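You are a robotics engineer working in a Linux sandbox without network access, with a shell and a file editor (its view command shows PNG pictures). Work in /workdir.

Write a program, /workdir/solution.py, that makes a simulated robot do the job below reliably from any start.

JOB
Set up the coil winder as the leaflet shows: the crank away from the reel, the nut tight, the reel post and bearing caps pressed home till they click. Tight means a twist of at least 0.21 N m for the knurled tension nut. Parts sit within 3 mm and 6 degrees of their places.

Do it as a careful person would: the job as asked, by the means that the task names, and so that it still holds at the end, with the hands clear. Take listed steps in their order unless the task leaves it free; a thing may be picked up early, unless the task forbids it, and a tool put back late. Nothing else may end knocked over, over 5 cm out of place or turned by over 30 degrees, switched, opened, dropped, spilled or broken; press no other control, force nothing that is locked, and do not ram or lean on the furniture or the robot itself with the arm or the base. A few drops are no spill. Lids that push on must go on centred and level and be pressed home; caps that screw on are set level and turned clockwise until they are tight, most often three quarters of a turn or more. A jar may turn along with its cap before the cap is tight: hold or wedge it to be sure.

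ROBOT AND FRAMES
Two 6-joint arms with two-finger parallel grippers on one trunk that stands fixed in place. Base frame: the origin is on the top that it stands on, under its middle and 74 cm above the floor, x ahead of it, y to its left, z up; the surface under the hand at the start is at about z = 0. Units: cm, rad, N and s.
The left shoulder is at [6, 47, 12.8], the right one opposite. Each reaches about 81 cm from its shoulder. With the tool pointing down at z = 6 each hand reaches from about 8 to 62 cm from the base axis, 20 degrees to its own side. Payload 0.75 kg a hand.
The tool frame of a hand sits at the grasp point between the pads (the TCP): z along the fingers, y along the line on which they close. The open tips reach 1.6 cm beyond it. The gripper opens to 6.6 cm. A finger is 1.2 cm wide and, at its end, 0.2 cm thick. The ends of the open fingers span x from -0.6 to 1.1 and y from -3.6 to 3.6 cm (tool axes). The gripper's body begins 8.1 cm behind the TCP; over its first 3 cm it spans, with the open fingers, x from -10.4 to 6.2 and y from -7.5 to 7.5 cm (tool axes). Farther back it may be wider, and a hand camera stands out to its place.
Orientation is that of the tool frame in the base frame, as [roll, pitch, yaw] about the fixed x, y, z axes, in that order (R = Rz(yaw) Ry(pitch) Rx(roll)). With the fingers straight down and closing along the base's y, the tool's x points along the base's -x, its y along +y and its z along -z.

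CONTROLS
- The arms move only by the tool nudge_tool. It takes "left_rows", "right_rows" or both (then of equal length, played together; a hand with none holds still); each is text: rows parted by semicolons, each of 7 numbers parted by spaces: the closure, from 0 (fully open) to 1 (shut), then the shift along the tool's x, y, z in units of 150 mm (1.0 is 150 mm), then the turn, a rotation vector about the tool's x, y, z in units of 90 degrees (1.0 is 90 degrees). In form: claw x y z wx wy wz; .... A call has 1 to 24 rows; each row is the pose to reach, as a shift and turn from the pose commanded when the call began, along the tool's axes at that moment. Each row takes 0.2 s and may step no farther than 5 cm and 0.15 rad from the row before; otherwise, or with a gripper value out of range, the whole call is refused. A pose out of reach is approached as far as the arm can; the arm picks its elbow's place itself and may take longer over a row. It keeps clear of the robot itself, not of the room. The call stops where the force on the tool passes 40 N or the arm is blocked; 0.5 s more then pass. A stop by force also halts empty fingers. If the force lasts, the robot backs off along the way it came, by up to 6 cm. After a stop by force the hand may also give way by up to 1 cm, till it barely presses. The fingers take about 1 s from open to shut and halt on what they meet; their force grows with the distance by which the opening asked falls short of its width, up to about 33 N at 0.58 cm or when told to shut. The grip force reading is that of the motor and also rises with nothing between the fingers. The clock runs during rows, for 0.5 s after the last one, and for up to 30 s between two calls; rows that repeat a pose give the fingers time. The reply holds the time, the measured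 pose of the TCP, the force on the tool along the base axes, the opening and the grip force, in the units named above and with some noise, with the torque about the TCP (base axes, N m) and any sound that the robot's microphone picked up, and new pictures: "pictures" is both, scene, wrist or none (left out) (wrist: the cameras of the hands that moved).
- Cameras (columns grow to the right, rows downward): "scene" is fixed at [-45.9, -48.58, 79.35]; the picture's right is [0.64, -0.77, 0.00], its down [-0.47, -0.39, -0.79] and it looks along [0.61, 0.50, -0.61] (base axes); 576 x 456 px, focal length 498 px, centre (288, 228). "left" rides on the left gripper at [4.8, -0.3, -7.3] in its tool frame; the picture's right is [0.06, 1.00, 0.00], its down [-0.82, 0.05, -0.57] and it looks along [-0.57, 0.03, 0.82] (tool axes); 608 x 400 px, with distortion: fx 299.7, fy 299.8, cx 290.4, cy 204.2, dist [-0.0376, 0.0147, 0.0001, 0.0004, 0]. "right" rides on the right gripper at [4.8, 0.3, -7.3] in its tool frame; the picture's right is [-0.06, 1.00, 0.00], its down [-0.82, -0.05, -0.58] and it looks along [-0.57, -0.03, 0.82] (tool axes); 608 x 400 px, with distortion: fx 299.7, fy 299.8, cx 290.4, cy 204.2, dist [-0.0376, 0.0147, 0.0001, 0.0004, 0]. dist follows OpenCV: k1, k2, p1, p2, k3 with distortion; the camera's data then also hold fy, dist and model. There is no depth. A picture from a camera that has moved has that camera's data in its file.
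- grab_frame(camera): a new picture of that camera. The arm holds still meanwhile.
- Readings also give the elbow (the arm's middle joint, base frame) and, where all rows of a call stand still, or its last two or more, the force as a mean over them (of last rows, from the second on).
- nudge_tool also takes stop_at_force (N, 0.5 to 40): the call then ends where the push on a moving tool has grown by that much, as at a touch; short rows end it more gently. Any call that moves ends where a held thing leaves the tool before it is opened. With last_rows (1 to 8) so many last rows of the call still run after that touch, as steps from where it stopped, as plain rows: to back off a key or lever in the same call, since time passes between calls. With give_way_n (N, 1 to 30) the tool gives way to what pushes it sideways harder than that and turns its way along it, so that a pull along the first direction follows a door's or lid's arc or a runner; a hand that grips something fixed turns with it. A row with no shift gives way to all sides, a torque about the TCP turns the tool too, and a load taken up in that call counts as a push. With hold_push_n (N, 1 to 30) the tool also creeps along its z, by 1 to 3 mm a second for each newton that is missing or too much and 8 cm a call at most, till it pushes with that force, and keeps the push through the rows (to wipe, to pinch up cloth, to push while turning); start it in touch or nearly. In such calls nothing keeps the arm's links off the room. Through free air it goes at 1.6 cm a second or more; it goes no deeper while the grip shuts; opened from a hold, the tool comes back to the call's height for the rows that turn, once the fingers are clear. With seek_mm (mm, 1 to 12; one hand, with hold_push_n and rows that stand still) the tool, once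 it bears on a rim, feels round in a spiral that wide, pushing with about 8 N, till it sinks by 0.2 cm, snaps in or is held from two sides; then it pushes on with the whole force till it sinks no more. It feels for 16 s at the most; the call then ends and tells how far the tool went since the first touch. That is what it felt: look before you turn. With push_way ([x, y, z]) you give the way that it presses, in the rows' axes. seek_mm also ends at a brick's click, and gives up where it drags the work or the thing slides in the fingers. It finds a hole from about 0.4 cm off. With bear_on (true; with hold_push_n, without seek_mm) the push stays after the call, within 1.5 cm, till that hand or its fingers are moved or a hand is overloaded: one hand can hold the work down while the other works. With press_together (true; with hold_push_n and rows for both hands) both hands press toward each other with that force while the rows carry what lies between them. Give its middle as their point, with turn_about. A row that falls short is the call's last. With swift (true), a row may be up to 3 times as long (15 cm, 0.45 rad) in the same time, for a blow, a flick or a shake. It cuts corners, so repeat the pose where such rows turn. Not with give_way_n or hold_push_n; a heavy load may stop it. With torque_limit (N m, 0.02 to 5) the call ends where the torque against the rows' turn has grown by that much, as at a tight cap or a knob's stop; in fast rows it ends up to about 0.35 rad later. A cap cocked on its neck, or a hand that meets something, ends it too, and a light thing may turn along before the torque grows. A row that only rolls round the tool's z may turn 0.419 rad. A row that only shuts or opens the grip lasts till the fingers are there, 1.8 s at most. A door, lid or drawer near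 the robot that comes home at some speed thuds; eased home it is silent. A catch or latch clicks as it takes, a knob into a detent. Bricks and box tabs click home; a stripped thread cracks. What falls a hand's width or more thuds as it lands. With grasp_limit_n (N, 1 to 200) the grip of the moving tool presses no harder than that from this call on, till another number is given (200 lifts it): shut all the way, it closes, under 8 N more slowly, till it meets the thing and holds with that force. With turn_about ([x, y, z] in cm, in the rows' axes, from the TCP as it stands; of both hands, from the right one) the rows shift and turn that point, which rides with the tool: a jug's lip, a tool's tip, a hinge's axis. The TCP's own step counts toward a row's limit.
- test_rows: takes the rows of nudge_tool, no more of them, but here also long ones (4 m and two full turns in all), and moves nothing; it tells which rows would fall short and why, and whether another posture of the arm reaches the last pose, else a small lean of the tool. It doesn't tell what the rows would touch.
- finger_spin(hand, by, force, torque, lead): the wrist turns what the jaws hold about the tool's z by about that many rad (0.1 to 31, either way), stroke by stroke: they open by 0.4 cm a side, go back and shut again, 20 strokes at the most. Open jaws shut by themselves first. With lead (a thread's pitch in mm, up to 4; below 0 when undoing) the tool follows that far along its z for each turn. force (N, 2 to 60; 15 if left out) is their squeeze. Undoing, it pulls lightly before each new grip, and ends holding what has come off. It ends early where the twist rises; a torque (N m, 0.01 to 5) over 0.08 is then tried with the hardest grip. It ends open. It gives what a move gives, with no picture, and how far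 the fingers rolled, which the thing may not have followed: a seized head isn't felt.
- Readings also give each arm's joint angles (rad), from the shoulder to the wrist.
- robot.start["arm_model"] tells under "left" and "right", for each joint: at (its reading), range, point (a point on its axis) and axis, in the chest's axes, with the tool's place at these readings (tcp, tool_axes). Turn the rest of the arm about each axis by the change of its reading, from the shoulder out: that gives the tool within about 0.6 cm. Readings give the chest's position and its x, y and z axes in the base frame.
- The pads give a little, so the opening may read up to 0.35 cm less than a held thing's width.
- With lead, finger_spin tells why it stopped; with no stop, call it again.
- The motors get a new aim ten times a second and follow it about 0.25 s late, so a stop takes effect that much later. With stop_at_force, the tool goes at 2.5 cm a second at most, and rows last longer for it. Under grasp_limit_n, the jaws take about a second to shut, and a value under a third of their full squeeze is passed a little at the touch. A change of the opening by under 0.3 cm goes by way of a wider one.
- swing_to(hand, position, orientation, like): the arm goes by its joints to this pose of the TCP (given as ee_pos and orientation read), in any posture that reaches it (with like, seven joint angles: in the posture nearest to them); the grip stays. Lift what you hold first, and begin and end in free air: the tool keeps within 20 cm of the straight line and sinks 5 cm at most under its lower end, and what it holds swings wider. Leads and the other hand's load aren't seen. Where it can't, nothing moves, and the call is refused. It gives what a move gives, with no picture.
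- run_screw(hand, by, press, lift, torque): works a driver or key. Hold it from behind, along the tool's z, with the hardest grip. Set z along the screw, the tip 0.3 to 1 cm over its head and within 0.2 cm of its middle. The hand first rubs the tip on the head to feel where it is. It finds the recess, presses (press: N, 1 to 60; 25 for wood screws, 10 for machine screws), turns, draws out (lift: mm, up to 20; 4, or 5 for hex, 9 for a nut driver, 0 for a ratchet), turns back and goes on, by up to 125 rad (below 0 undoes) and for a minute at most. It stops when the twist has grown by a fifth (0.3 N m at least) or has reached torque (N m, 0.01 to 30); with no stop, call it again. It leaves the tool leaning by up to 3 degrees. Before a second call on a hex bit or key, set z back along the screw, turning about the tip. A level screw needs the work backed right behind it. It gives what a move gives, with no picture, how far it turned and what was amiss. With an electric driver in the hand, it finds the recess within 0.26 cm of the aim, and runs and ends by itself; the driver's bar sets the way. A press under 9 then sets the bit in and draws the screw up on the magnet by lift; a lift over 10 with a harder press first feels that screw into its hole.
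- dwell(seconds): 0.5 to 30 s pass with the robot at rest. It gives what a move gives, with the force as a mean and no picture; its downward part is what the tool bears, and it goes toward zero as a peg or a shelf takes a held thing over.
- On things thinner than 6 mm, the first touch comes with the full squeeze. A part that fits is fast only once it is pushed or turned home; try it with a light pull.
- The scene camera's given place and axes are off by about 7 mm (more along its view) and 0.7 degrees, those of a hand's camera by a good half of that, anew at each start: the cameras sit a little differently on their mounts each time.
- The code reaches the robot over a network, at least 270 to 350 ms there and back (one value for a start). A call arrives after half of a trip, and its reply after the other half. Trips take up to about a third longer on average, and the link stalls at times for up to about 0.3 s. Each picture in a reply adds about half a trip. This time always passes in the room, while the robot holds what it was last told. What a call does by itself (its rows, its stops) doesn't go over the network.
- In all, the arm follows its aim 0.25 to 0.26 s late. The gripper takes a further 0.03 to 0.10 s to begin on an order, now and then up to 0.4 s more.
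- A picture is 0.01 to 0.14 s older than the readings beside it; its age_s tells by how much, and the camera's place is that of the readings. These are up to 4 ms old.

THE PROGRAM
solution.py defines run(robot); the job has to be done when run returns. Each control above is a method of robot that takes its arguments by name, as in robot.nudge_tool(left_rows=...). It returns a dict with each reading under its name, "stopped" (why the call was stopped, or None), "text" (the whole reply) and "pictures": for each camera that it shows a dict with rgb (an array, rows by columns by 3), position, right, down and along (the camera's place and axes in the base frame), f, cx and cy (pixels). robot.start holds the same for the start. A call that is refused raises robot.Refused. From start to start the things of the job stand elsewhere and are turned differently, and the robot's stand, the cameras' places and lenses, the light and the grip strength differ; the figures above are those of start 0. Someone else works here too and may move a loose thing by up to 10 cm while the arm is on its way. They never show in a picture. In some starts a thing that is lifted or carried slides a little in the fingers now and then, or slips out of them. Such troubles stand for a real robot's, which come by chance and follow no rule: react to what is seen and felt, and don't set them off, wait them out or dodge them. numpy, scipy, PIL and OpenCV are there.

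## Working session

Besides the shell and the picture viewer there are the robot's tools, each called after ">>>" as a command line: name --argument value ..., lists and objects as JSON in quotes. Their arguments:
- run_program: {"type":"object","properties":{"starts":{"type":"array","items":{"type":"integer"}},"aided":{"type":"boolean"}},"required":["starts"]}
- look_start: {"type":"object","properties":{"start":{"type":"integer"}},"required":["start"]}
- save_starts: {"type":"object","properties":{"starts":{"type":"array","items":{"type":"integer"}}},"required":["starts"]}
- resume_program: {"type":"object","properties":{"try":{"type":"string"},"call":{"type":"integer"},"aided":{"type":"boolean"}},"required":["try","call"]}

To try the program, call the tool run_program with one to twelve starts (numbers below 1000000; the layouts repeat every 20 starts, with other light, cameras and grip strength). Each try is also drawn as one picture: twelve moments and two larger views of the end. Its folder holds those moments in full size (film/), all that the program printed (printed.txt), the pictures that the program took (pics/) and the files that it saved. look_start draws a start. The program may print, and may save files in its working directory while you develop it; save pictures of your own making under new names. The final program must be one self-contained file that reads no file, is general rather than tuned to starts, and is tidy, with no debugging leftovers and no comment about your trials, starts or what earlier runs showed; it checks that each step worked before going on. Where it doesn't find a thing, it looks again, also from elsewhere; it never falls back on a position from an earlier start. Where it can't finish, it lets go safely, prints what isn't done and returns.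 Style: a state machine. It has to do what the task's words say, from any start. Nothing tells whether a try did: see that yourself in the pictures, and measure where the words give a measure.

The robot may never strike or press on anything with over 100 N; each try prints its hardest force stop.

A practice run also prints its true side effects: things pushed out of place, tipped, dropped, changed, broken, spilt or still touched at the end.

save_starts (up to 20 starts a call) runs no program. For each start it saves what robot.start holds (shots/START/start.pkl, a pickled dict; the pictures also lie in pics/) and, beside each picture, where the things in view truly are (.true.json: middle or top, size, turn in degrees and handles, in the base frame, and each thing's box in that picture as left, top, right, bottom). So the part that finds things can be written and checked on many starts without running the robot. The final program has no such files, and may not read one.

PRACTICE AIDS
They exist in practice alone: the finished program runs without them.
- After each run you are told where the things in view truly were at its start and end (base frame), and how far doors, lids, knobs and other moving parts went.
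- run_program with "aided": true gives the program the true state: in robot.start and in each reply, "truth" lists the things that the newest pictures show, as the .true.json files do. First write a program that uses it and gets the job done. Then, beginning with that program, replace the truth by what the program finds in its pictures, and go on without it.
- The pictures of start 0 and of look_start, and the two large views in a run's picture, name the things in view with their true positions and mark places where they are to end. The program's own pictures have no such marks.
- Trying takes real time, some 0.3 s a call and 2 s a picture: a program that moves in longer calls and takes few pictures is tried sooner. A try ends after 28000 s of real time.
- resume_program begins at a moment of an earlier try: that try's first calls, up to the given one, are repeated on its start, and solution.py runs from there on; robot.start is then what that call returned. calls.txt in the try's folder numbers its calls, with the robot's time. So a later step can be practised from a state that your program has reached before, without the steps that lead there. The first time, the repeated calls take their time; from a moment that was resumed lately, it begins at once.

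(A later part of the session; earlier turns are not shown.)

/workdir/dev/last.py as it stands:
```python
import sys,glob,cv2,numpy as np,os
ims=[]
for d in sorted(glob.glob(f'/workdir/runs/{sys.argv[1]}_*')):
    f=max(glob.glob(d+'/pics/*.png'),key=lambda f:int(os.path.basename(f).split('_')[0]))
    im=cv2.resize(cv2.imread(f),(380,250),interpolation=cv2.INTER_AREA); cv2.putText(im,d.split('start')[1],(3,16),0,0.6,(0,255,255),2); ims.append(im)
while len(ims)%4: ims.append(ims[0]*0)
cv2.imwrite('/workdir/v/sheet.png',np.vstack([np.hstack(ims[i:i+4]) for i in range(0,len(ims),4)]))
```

>>> run_program --starts '[200,201,202,203,204,205,206,207,208,209]'

```text
start 200: the program ran to its end; ended at 1384 s after 758 calls; force stops 0; side effects: none; picture: runs/036_start200/film.png
truly, at the start (base frame, cm): winder upright middle [19.3, 17.6, 3.9], turned 133.0 degrees; winder upright middle [36.3, 4.3, 3.9], turned -170.0 degrees; crank mandrel middle [28.1, -34.1, 3.0], turned -90.0 degrees; cork brake disc middle [3.2, 19.4, 0.4], turned 97.0 degrees; copper wire reel middle [19.9, 30.7, 2.0], turned -72.0 degrees; blue collar middle [2.5, 33.7, 0.6], turned -6.0 degrees; guide pin middle [30.0, 6.4, 2.3], turned 25.0 degrees; guide roller middle [33.0, -1.5, 1.0], turned 31.0 degrees; guide pin middle [37.8, -9.0, 2.3], turned 30.0 degrees; guide roller middle [37.0, -32.0, 1.0], turned -85.0 degrees; bearing cap middle [20.6, -28.3, 0.9], turned 30.0 degrees; bearing cap middle [10.3, -5.4, 0.9], turned -73.0 degrees; reel post middle [28.9, 37.3, 4.7], turned 7.0 degrees; knurled tension nut middle [27.7, 31.0, 0.7], turned 154.0 degrees; g clamp middle [47.5, 35.0, 1.3], turned 82.0 degrees; leaflet middle [52.5, -7.4, 13.3], turned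 -96.0 degrees
truly, at the end (base frame, cm): winder upright middle [18.6, -6.0, 4.7], turned 90.0 degrees; winder upright middle [18.6, -17.4, 4.7], turned -90.0 degrees; crank mandrel middle [18.6, -13.2, 7.7], turned -90.0 degrees; copper wire reel middle [23.8, 3.6, 5.6], turned -4.0 degrees; blue collar middle [23.8, 3.6, 8.2], turned -38.0 degrees; guide pin middle [26.4, -10.4, 3.1], turned 127.0 degrees; guide roller middle [26.4, -10.4, 3.4], turned 166.0 degrees; guide pin middle [26.4, -3.4, 3.1], turned 81.0 degrees; guide roller middle [26.5, -3.4, 3.4], turned -104.0 degrees; bearing cap middle [18.6, -6.0, 8.7], turned -90.0 degrees; bearing cap middle [18.6, -17.4, 8.7], turned 90.0 degrees; knurled tension nut middle [23.8, 3.6, 9.5], turned -121.0 degrees; g clamp middle [47.5, 35.0, 1.3], turned 82.0 degrees; yellow bead pack middle [49.5, 51.5, 1.8], turned 5.0 degrees; adjustable spanner middle [49.5, -49.0, 0.8], turned -98.0 degrees; red hook pack middle [57.2, 34.0, 1.8], turned -88.0 degrees
Setback in state pick: the fingers did not get round the guide pin
The coil winder is set up.

start 201: the program ran to its end; ended at 1302 s after 719 calls; force stops 0; side effects: none; picture: runs/036_start201/film.png
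truly, at the start (base frame, cm): winder upright middle [31.0, 46.9, 3.9], turned -32.0 degrees; winder upright middle [11.6, 23.5, 3.9], turned 142.0 degrees; crank mandrel middle [33.1, -29.1, 3.0], turned -90.0 degrees; cork brake disc middle [13.7, -6.4, 0.4], turned -9.0 degrees; copper wire reel middle [30.5, 36.3, 2.0], turned 107.0 degrees; blue collar middle [48.0, 24.5, 0.6], turned -104.0 degrees; guide pin middle [16.3, 0.0, 2.3], turned 164.0 degrees; guide roller middle [40.2, -16.7, 1.0], turned -150.0 degrees; guide pin middle [4.8, 14.4, 2.3], turned 126.0 degrees; guide roller middle [11.4, -19.5, 1.0], turned -110.0 degrees; bearing cap middle [37.6, -9.6, 0.9], turned 82.0 degrees; bearing cap middle [22.5, -43.8, 0.9], turned -58.0 degrees; reel post middle [36.3, 11.0, 4.7], turned -110.0 degrees; knurled tension nut middle [3.7, 33.5, 0.7], turned 10.0 degrees; g clamp middle [52.5, 40.0, 1.3], turned 82.0 degrees; grey felt pack middle [62.0, 27.0, 1.8], turned -93.0 degrees
truly, at the end (base frame, cm): winder upright middle [23.6, -12.4, 4.7], turned 90.0 degrees; winder upright middle [23.6, -1.0, 4.7], turned -90.0 degrees; crank mandrel middle [23.6, -8.3, 7.7], turned -90.0 degrees; cork brake disc middle [28.8, 8.7, 3.2], turned -169.0 degrees; copper wire reel middle [28.8, 8.6, 5.6], turned 7.0 degrees; blue collar middle [28.8, 8.6, 8.2], turned -155.0 degrees; guide roller middle [31.4, -5.3, 3.4], turned -140.0 degrees; guide pin middle [31.4, 1.6, 3.1], turned -140.0 degrees; guide roller middle [31.4, 1.6, 3.4], turned 141.0 degrees; bearing cap middle [23.6, -12.4, 8.7], turned 90.0 degrees; bearing cap middle [23.6, -1.0, 8.7], turned -90.0 degrees; knurled tension nut middle [28.8, 8.6, 9.5], turned 139.0 degrees; g clamp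 middle [52.5, 40.0, 1.3], turned 82.0 degrees; adjustable spanner middle [54.5, -44.0, 0.8], turned -98.0 degrees; yellow bead pack middle [54.5, 56.5, 1.8], turned 5.0 degrees; copper elbow middle [52.5, -60.0, 1.3], turned -50.0 degrees
The coil winder is set up.

start 202: the program ran to its end; ended at 1745 s after 891 calls; force stops 0; side effects: none; picture: runs/036_start202/film.png
truly, at the start (base frame, cm): winder upright middle [43.9, 38.4, 0.8], turned -34.0 degrees; winder upright middle [27.8, 55.7, 3.9], turned 15.0 degrees; crank mandrel middle [33.1, -19.1, 3.0], turned -90.0 degrees; cork brake disc middle [17.8, 24.4, 0.4], turned 106.0 degrees; copper wire reel middle [6.6, 8.5, 2.0], turned -19.0 degrees; blue collar middle [26.8, 46.3, 0.6], turned 107.0 degrees; guide pin middle [12.5, 22.9, 2.3], turned 20.0 degrees; guide roller middle [21.5, -30.2, 1.0], turned -53.0 degrees; guide pin middle [11.5, 34.6, 0.6], turned 11.0 degrees; guide roller middle [11.8, -9.0, 1.0], turned -133.0 degrees; bearing cap middle [40.4, -28.6, 0.9], turned -32.0 degrees; bearing cap middle [37.2, 6.6, 0.9], turned -79.0 degrees; reel post middle [24.7, 35.8, 4.7], turned 17.0 degrees; knurled tension nut middle [36.1, 23.5, 0.7], turned 27.0 degrees; leaflet middle [57.4, 7.9, 13.3], turned -106.0 degrees; g clamp middle [52.5, 50.0, 1.3], turned 82.0 degrees
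truly, at the end (base frame, cm): winder upright middle [23.6, -2.4, 4.7], turned -91.0 degrees; winder upright middle [23.6, 9.0, 4.7], turned -90.0 degrees; crank mandrel middle [23.6, 1.7, 7.7], turned -90.0 degrees; cork brake disc middle [28.8, 18.6, 3.2], turned 4.0 degrees; copper wire reel middle [28.8, 18.6, 5.6], turned 4.0 degrees; blue collar middle [28.8, 18.6, 8.2], turned 75.0 degrees; guide pin middle [31.4, 11.6, 3.1], turned -163.0 degrees; guide roller middle [31.4, 4.5, 3.4], turned 124.0 degrees; guide pin middle [31.4, 4.6, 3.1], turned 166.0 degrees; guide roller middle [31.4, 11.6, 3.4], turned -96.0 degrees; bearing cap middle [23.6, 9.0, 8.7], turned -90.0 degrees; bearing cap middle [23.6, -2.4, 8.7], turned 90.0 degrees; knurled tension nut middle [28.8, 18.6, 9.5], turned 170.0 degrees; copper elbow middle [52.5, -50.0, 1.3], turned -50.0 degrees; g clamp middle [52.5, 50.0, 1.3], turned 82.0 degrees; adjustable spanner middle [54.5, -34.0, 0.8], turned -98.0 degrees
Setback in state choose: the left arm stopped: out of reach
Setback in state carry: the left arm stopped: stopped in row 7 (left hand): the held thing left the tool; the commanded pose is now the measured one
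Setback in state insert: the reel post met no seat
The coil winder is set up.

start 203: the program ran to its end; ended at 1351 s after 723 calls; force stops 0; side effects: none; picture: runs/036_start203/film.png
truly, at the start (base frame, cm): winder upright middle [13.4, 3.8, 3.9], turned 144.0 degrees; winder upright middle [40.0, 7.5, 3.9], turned 118.0 degrees; crank mandrel middle [33.1, -29.1, 3.0], turned -90.0 degrees; cork brake disc middle [29.7, 42.3, 0.4], turned -62.0 degrees; copper wire reel middle [10.6, 17.2, 2.0], turned -166.0 degrees; guide pin middle [37.0, 3.4, 2.3], turned -38.0 degrees; guide roller middle [10.8, -5.4, 1.0], turned -13.0 degrees; guide pin middle [25.3, 15.9, 2.3], turned 148.0 degrees; bearing cap middle [10.2, -30.8, 0.9], turned 54.0 degrees; bearing cap middle [38.4, -5.5, 0.9], turned 72.0 degrees; reel post middle [18.4, 18.7, 4.7], turned 83.0 degrees; knurled tension nut middle [50.2, 25.1, 0.7], turned 55.0 degrees; leaflet middle [56.7, -6.5, 13.3], turned -93.0 degrees; g clamp middle [52.5, 40.0, 1.3], turned 82.0 degrees; grey felt pack middle [62.0, 27.0, 1.8], turned -93.0 degrees; red hook pack middle [62.2, 39.0, 1.8], turned -88.0 degrees
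truly, at the end (base frame, cm): winder upright middle [23.6, -12.4, 4.7], turned 90.0 degrees; winder upright middle [23.6, -1.0, 4.7], turned 90.0 degrees; crank mandrel middle [23.6, -8.2, 7.7], turned -90.0 degrees; copper wire reel middle [28.8, 8.6, 5.6], turned 124.0 degrees; blue collar middle [28.8, 8.6, 8.2], turned 10.0 degrees; guide pin middle [31.4, -5.4, 3.1], turned 68.0 degrees; guide roller middle [31.4, 1.6, 3.4], turned 76.0 degrees; guide pin middle [31.4, 1.6, 3.1], turned -81.0 degrees; guide roller middle [31.4, -5.4, 3.4], turned 174.0 degrees; bearing cap middle [23.6, -1.0, 8.7], turned 90.0 degrees; bearing cap middle [23.6, -12.4, 8.7], turned 90.0 degrees; knurled tension nut middle [28.8, 8.6, 9.5], turned 0.0 degrees; g clamp middle [52.5, 40.0, 1.3], turned 82.0 degrees; adjustable spanner middle [54.5, -44.0, 0.8], turned -98.0 degrees; yellow bead pack middle [54.5, 56.5, 1.8], turned 5.0 degrees; copper elbow middle [52.5, -60.0, 1.3], turned -50.0 degrees
Setback in state carry: the winder upright cannot be made out in the grip
The coil winder is set up.

start 204: the program ran to its end; ended at 1124 s after 647 calls; force stops 0; side effects: none; picture: runs/036_start204/film.png
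truly, at the start (base frame, cm): winder upright middle [26.7, 14.1, 3.9], turned -97.0 degrees; winder upright middle [10.1, 14.0, 3.9], turned -35.0 degrees; crank mandrel middle [33.1, -29.1, 3.0], turned -90.0 degrees; cork brake disc middle [18.9, 23.4, 0.4], turned 158.0 degrees; copper wire reel middle [7.8, 33.4, 2.0], turned -98.0 degrees; blue collar middle [7.7, 21.1, 0.6], turned -33.0 degrees; guide pin middle [17.1, 17.1, 2.3], turned -168.0 degrees; guide roller middle [12.5, -20.5, 1.0], turned -141.0 degrees; guide pin middle [16.5, 5.0, 2.3], turned 163.0 degrees; guide roller middle [36.2, -49.7, 1.0], turned -140.0 degrees; bearing cap middle [26.2, -22.3, 0.9], turned -36.0 degrees; bearing cap middle [39.5, 3.1, 0.9], turned -140.0 degrees; reel post middle [41.6, 38.4, 4.7], turned -22.0 degrees; knurled tension nut middle [17.7, 30.3, 0.7], turned 167.0 degrees; adjustable spanner middle [54.5, -44.0, 0.8], turned -98.0 degrees; copper elbow middle [52.5, -60.0, 1.3], turned -50.0 degrees
truly, at the end (base frame, cm): winder upright middle [23.6, -12.4, 4.7], turned -90.0 degrees; winder upright middle [23.6, -1.0, 4.7], turned -90.0 degrees; cork brake disc middle [28.8, 8.6, 3.2], turned 128.0 degrees; copper wire reel middle [28.8, 8.6, 5.6], turned -116.0 degrees; blue collar middle [28.8, 8.6, 8.2], turned -114.0 degrees; guide pin middle [31.4, 1.6, 3.1], turned 20.0 degrees; guide roller middle [31.4, 1.6, 3.4], turned 110.0 degrees; guide pin middle [31.4, -5.4, 3.1], turned 138.0 degrees; guide roller middle [31.4, -5.3, 3.4], turned 10.0 degrees; bearing cap middle [23.6, -1.0, 8.7], turned 90.0 degrees; knurled tension nut middle [28.8, 8.6, 9.5], turned 62.0 degrees; g clamp middle [52.5, 40.0, 1.3], turned 82.0 degrees; adjustable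 spanner middle [54.5, -44.0, 0.8], turned -98.0 degrees; yellow bead pack middle [54.5, 56.5, 1.8], turned 5.0 degrees; copper elbow middle [52.5, -60.0, 1.3], turned -50.0 degrees; red hook pack middle [62.2, 39.0, 1.8], turned -88.0 degrees
The coil winder is set up.

start 205: the program ran to its end; ended at 1152 s after 659 calls; force stops 0; side effects: none; picture: runs/036_start205/film.png
truly, at the start (base frame, cm): winder upright middle [36.5, 10.5, 3.9], turned 163.0 degrees; winder upright middle [39.4, 3.7, 3.9], turned -147.0 degrees; crank mandrel middle [33.1, -29.1, 3.0], turned -90.0 degrees; cork brake disc middle [16.7, 35.5, 0.4], turned -68.0 degrees; copper wire reel middle [39.8, 34.2, 2.0], turned -44.0 degrees; blue collar middle [7.4, 23.7, 0.6], turned -147.0 degrees; guide pin middle [13.5, 35.4, 2.3], turned 99.0 degrees; guide roller middle [21.8, -24.3, 1.0], turned -172.0 degrees; guide pin middle [33.3, 39.4, 2.3], turned -5.0 degrees; guide roller middle [10.4, -11.8, 1.0], turned 11.0 degrees; reel post middle [13.9, 8.8, 4.7], turned -40.0 degrees; knurled tension nut middle [8.8, 17.7, 0.7], turned 7.0 degrees; adjustable spanner middle [54.5, -44.0, 0.8], turned -98.0 degrees; copper elbow middle [52.5, -60.0, 1.3], turned -50.0 degrees; oil can middle [65.5, -52.0, 9.3], turned 70.0 degrees; hex key set middle [66.5, -35.0, 1.4], turned -78.0 degrees
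truly, at the end (base frame, cm): winder upright middle [23.6, -1.0, 4.7], turned 90.0 degrees; winder upright middle [23.6, -12.4, 4.7], turned 90.0 degrees; crank mandrel middle [23.6, -8.4, 7.7], turned -90.0 degrees; copper wire reel middle [28.8, 8.6, 5.6], turned 77.0 degrees; blue collar middle [28.8, 8.6, 8.2], turned -35.0 degrees; guide pin middle [31.4, -5.4, 3.1], turned -140.0 degrees; guide roller middle [31.4, 1.6, 3.4], turned 104.0 degrees; guide pin middle [31.4, 1.6, 3.1], turned 38.0 degrees; guide roller middle [31.4, -5.4, 3.4], turned 157.0 degrees; bearing cap middle [23.6, -1.0, 8.7], turned -90.0 degrees; bearing cap middle [23.6, -12.4, 8.7], turned 90.0 degrees; knurled tension nut middle [28.8, 8.6, 9.5], turned 103.0 degrees; g clamp middle [52.5, 40.0, 1.3], turned 82.0 degrees; adjustable spanner middle [54.5, -44.0, 0.8], turned -98.0 degrees; copper elbow middle [52.5, -60.0, 1.3], turned -50.0 degrees; red hook pack middle [62.2, 39.0, 1.8], turned -88.0 degrees
The coil winder is set up.

start 206: the program ran to its end; ended at 1454 s after 798 calls; force stops 0; side effects: none; picture: runs/036_start206/film.png
truly, at the start (base frame, cm): winder upright middle [10.9, 14.0, 3.9], turned 102.0 degrees; winder upright middle [34.8, 35.3, 3.9], turned -143.0 degrees; crank mandrel middle [33.1, -29.1, 3.0], turned -90.0 degrees; cork brake disc middle [26.0, 45.0, 0.4], turned -179.0 degrees; copper wire reel middle [22.3, 25.8, 2.0], turned -82.0 degrees; blue collar middle [39.8, 42.1, 0.6], turned -117.0 degrees; guide pin middle [27.7, 37.3, 2.3], turned -106.0 degrees; guide roller middle [24.9, -24.4, 1.0], turned 90.0 degrees; guide pin middle [36.4, -17.6, 2.3], turned 137.0 degrees; guide roller middle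 [7.9, -5.0, 1.0], turned -130.0 degrees; bearing cap middle [24.4, -29.2, 0.9], turned -109.0 degrees; bearing cap middle [38.4, -11.0, 0.9], turned 147.0 degrees; reel post middle [22.3, 15.3, 4.7], turned -106.0 degrees; knurled tension nut middle [5.0, 22.3, 0.7], turned -138.0 degrees; adjustable spanner middle [54.5, -44.0, 0.8], turned -98.0 degrees; copper elbow middle [52.5, -60.0, 1.3], turned -50.0 degrees
truly, at the end (base frame, cm): winder upright middle [23.6, -12.4, 4.7], turned -90.0 degrees; winder upright middle [23.6, -1.0, 4.7], turned -90.0 degrees; crank mandrel middle [23.6, -8.4, 7.7], turned -90.0 degrees; copper wire reel middle [28.8, 8.6, 5.6], turned -173.0 degrees; blue collar middle [28.8, 8.6, 8.2], turned -143.0 degrees; guide pin middle [31.4, 1.6, 3.1], turned 109.0 degrees; guide roller middle [31.4, 1.6, 3.4], turned -2.0 degrees; guide pin middle [31.4, -5.4, 3.1], turned -56.0 degrees; guide roller middle [31.4, -5.4, 3.4], turned 44.0 degrees; bearing cap middle [23.6, -1.0, 8.7], turned -90.0 degrees; bearing cap middle [23.6, -12.4, 8.7], turned -90.0 degrees; knurled tension nut middle [28.8, 8.6, 9.5], turned -177.0 degrees; g clamp middle [52.5, 40.0, 1.3], turned 82.0 degrees; adjustable spanner middle [54.5, -44.0, 0.8], turned -98.0 degrees; copper elbow middle [52.5, -60.0, 1.3], turned -50.0 degrees; yellow bead pack middle [54.5, 56.5, 1.8], turned 5.0 degrees
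The coil winder is set up.

start 207: the program ran to its end; ended at 1130 s after 641 calls; force stops 0; side effects: none; picture: runs/036_start207/film.png
truly, at the start (base frame, cm): winder upright middle [23.5, 23.9, 3.9], turned -149.0 degrees; winder upright middle [42.2, 26.5, 3.9], turned 137.0 degrees; crank mandrel middle [33.1, -29.1, 3.0], turned -90.0 degrees; cork brake disc middle [20.7, 18.1, 0.4], turned 168.0 degrees; copper wire reel middle [37.0, 45.3, 2.0], turned 102.0 degrees; blue collar middle [17.3, 28.1, 0.6], turned -1.0 degrees; guide pin middle [34.7, 38.7, 2.3], turned -71.0 degrees; guide roller middle [16.3, -30.6, 1.0], turned 80.0 degrees; guide pin middle [22.9, 34.6, 2.3], turned -64.0 degrees; guide roller middle [39.2, -19.9, 1.0], turned -102.0 degrees; bearing cap middle [38.9, -11.8, 0.9], turned 85.0 degrees; bearing cap middle [39.4, -1.3, 0.9], turned -113.0 degrees; reel post middle [38.0, 14.0, 4.7], turned 48.0 degrees; knurled tension nut middle [23.3, 45.7, 0.7], turned 127.0 degrees; leaflet middle [54.5, -3.5, 13.3], turned -92.0 degrees; g clamp middle [52.5, 40.0, 1.3], turned 82.0 degrees
truly, at the end (base frame, cm): winder upright middle [23.6, -1.0, 4.7], turned -90.0 degrees; winder upright middle [23.6, -12.4, 4.7], turned 90.0 degrees; crank mandrel middle [23.6, -8.3, 7.7], turned -90.0 degrees; cork brake disc middle [28.8, 8.6, 3.2], turned 132.0 degrees; copper wire reel middle [28.8, 8.6, 5.6], turned 135.0 degrees; blue collar middle [28.8, 8.6, 8.2], turned 65.0 degrees; guide pin middle [31.4, -5.4, 3.1], turned 133.0 degrees; guide roller middle [31.4, 1.6, 3.4], turned 11.0 degrees; guide pin middle [31.4, 1.6, 3.1], turned -1.0 degrees; guide roller middle [31.4, -5.4, 3.4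], turned -4.0 degrees; bearing cap middle [23.6, -1.0, 8.7], turned 90.0 degrees; bearing cap middle [23.6, -12.4, 8.7], turned -91.0 degrees; knurled tension nut middle [28.8, 8.6, 9.5], turned -165.0 degrees; g clamp middle [52.5, 40.0, 1.3], turned 82.0 degrees; adjustable spanner middle [54.5, -44.0, 0.8], turned -98.0 degrees; copper elbow middle [52.5, -60.0, 1.3], turned -50.0 degrees
The coil winder is set up.

start 208: the program ran to its end; ended at 1172 s after 647 calls; force stops 0; side effects: none; picture: runs/036_start208/film.png
truly, at the start (base frame, cm): winder upright middle [22.5, 25.4, 3.9], turned 41.0 degrees; winder upright middle [47.6, 23.2, 3.9], turned -90.0 degrees; crank mandrel middle [33.1, -29.1, 3.0], turned -90.0 degrees; cork brake disc middle [41.7, 27.7, 0.4], turned 179.0 degrees; copper wire reel middle [6.8, 18.6, 2.0], turned 171.0 degrees; blue collar middle [17.7, 35.8, 0.6], turned -166.0 degrees; guide pin middle [14.7, 29.8, 2.3], turned -57.0 degrees; guide roller middle [8.6, -7.6, 1.0], turned 46.0 degrees; guide pin middle [14.5, 14.7, 2.3], turned -168.0 degrees; guide roller middle [34.3, -47.3, 1.0], turned -43.0 degrees; bearing cap middle [38.3, -7.4, 0.9], turned -146.0 degrees; bearing cap middle [46.2, -30.0, 0.9], turned 118.0 degrees; reel post middle [36.7, 36.0, 4.7], turned -145.0 degrees; knurled tension nut middle [23.7, 34.6, 0.7], turned 99.0 degrees; leaflet middle [53.4, -2.0, 13.3], turned -90.0 degrees; g clamp middle [52.5, 40.0, 1.3], turned 82.0 degrees
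truly, at the end (base frame, cm): winder upright middle [23.6, -1.0, 4.7], turned 90.0 degrees; winder upright middle [23.6, -12.4, 4.7], turned -90.0 degrees; crank mandrel middle [23.6, -8.2, 7.7], turned -90.0 degrees; cork brake disc middle [28.8, 8.6, 3.2], turned -152.0 degrees; copper wire reel middle [28.8, 8.6, 5.6], turned 112.0 degrees; blue collar middle [28.8, 8.6, 8.2], turned 121.0 degrees; guide roller middle [31.3, -5.5, 3.4], turned -161.0 degrees; guide pin middle [31.4, 1.6, 3.1], turned -68.0 degrees; guide roller middle [31.4, 1.6, 3.4], turned -68.0 degrees; bearing cap middle [23.6, -12.4, 8.7], turned 90.0 degrees; bearing cap middle [23.6, -1.0, 8.7], turned -90.0 degrees; knurled tension nut middle [28.8, 8.6, 9.5], turned 14.0 degrees; g clamp middle [52.5, 40.0, 1.3], turned 82.0 degrees; adjustable spanner middle [54.5, -44.0, 0.8], turned -98.0 degrees; yellow bead pack middle [54.5, 56.5, 1.8], turned 5.0 degrees; copper elbow middle [52.5, -60.0, 1.3], turned -50.0 degrees
The coil winder is set up.

start 209: the program ran to its end; ended at 1281 s after 682 calls; force stops 0; side effects: none; picture: runs/036_start209/film.png
truly, at the start (base frame, cm): winder upright middle [30.9, 53.7, 3.9], turned -52.0 degrees; winder upright middle [19.0, 51.7, 3.9], turned -73.0 degrees; crank mandrel middle [33.1, -19.1, 3.0], turned -90.0 degrees; cork brake disc middle [6.5, 12.2, 0.4], turned -8.0 degrees; copper wire reel middle [8.2, 21.1, 2.0], turned -95.0 degrees; blue collar middle [20.2, 40.3, 0.6], turned -119.0 degrees; guide pin middle [38.0, 7.3, 2.3], turned 48.0 degrees; guide roller middle [12.6, -26.1, 1.0], turned 112.0 degrees; guide pin middle [7.8, 36.4, 2.3], turned -43.0 degrees; guide roller middle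 [26.3, -23.9, 1.0], turned 59.0 degrees; bearing cap middle [13.0, -1.0, 0.9], turned -172.0 degrees; bearing cap middle [42.1, -26.9, 0.9], turned -146.0 degrees; reel post middle [17.8, 31.6, 4.7], turned 44.0 degrees; knurled tension nut middle [40.3, 18.4, 0.7], turned -49.0 degrees; copper elbow middle [52.5, -50.0, 1.3], turned -50.0 degrees; adjustable spanner middle [54.5, -34.0, 0.8], turned -98.0 degrees
truly, at the end (base frame, cm): winder upright middle [23.6, 9.0, 4.7], turned -90.0 degrees; winder upright middle [23.6, -2.4, 4.7], turned 90.0 degrees; crank mandrel middle [23.6, 1.7, 7.7], turned -90.0 degrees; copper wire reel middle [28.8, 18.6, 5.6], turned 33.0 degrees; blue collar middle [28.8, 18.6, 8.2], turned -52.0 degrees; guide pin middle [31.4, 11.6, 3.1], turned 92.0 degrees; guide roller middle [31.4, 11.6, 3.4], turned -99.0 degrees; guide roller middle [31.4, 4.6, 3.4], turned 116.0 degrees; bearing cap middle [23.6, 9.0, 8.7], turned 90.0 degrees; bearing cap middle [23.6, -2.4, 8.7], turned -90.0 degrees; knurled tension nut middle [28.8, 18.6, 9.5], turned 129.0 degrees; g clamp middle [52.5, 50.0, 1.3], turned 82.0 degrees; copper elbow middle [52.5, -50.0, 1.3], turned -50.0 degrees; adjustable spanner middle [54.5, -34.0, 0.8], turned -98.0 degrees; grey felt pack middle [62.0, 37.0, 1.8], turned -93.0 degrees; red hook pack middle [62.2, 49.0, 1.8], turned -88.0 degrees
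The coil winder is set up.
```

```bash
cd /workdir; ls runs | tail -12; ./py dev/last.py 036; ls v/sheet.png; cmp solution.py /tmp/final2.py && echo same
```

```text
035_start139
035_start140
036_start200
036_start201
036_start202
036_start203
036_start204
036_start205
036_start206
036_start207
036_start208
036_start209
v/sheet.png
same
```

View /workdir/runs/036_start204/film.png

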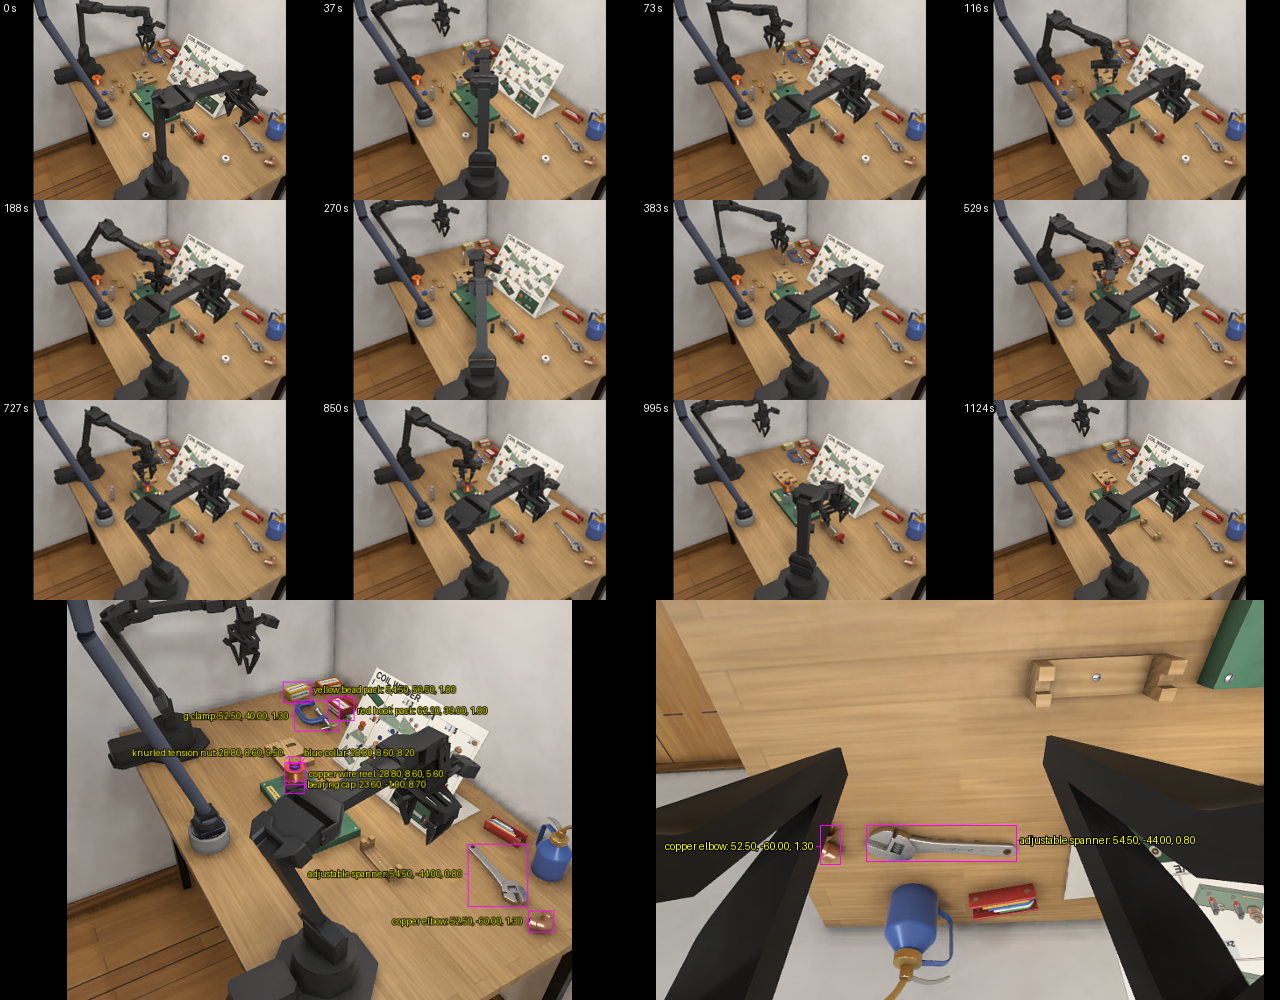

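View /workdir/v/sheet.png

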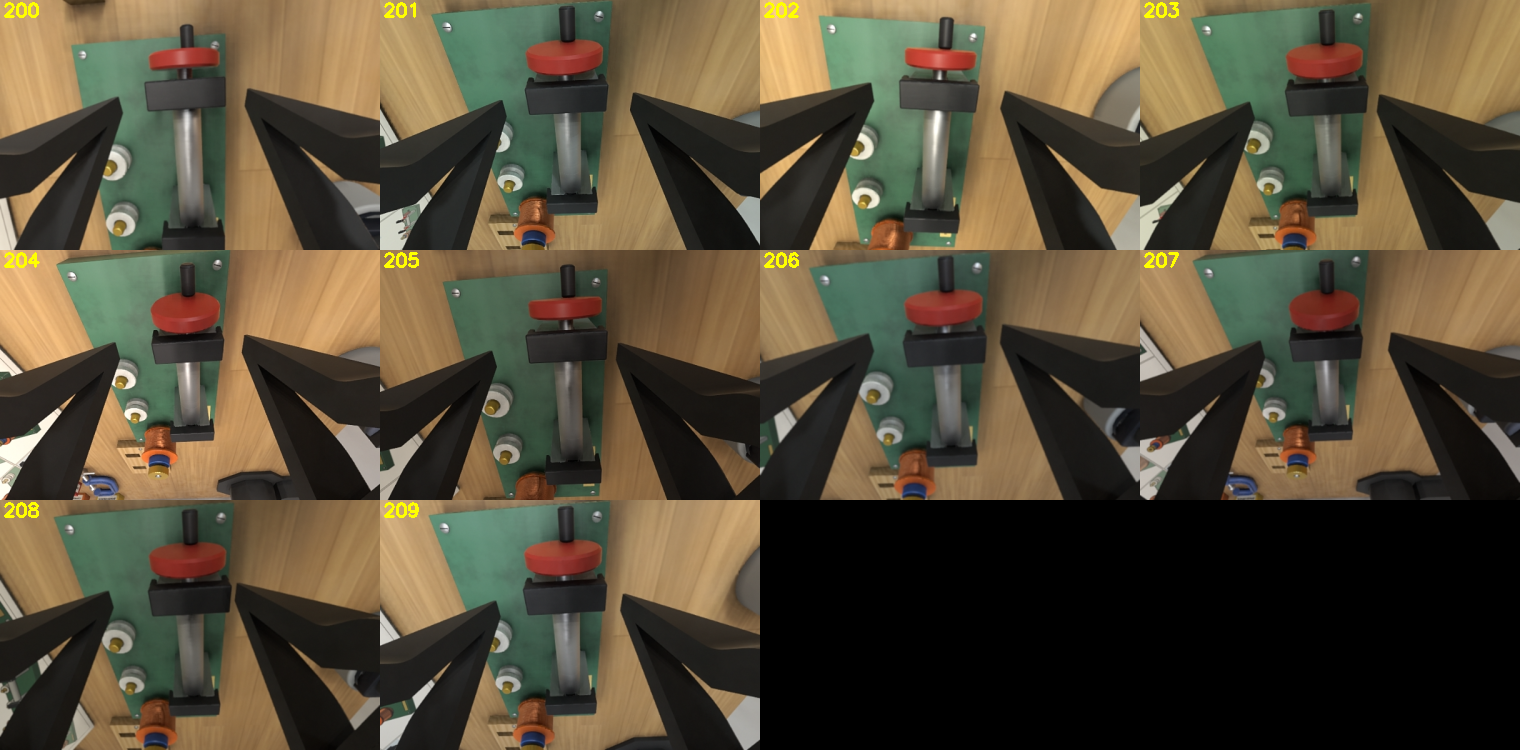

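```bash
cd /workdir; cat runs/036_start202/printed.txt; echo ----; cat runs/036_start200/printed.txt; echo ----; cat runs/036_start203/printed.txt; wc -l runs/036_start202/calls.txt; cat dev/calls.py | head -40; wc src/*.py
```

```text
Setback in state choose: the left arm stopped: out of reach
Setback in state carry: the left arm stopped: stopped in row 7 (left hand): the held thing left the tool; the commanded pose is now the measured one
Setback in state insert: the reel post met no seat
The coil winder is set up.
----
Setback in state pick: the fingers did not get round the guide pin
The coil winder is set up.
----
Setback in state carry: the winder upright cannot be made out in the grip
The coil winder is set up.
891 runs/036_start202/calls.txt
from lg import *
L=readlog(sys.argv[1]); a,b=int(sys.argv[2]),int(sys.argv[3]); off=int(sys.argv[4]) if len(sys.argv)>4 else 0
for i in range(a,b+1):
    n,k,r=L[i-off]; h='left' if 'left_rows' in k or k.get('hand')=='left' else 'right'; rows=k.get(h+'_rows','').split(';')
    print(i,r['t'],h[0],len(rows),[round(float(x),3) for x in rows[-1].split()],r[h+'_ee_pos'],r[h+'_joint angles'][6],'F',r[h+'_force'],'M',r[h+'_moment'],r[h+'_width'],r[h+'_grasp_force'],r.get('heard',''),(r['stopped'] or '')[:60])
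   113    422   3339 src/a_geometry.py
   195   1214   9294 src/b_camera.py
    69    422   3147 src/c_plate.py
    96    571   4867 src/d1_solids.py
   117    629   5200 src/d2_parts.py
   155    988   8418 src/e_model.py
   209   1216  10650 src/f_arm.py
   145   1092   8096 src/g_bench.py
   190   1255   9744 src/h_plan.py
   241   1622  13318 src/i_find.py
   184   1118  10107 src/j_crew.py
   404   2092  19611 src/k_job.py
  2118  12641 105791 total
```

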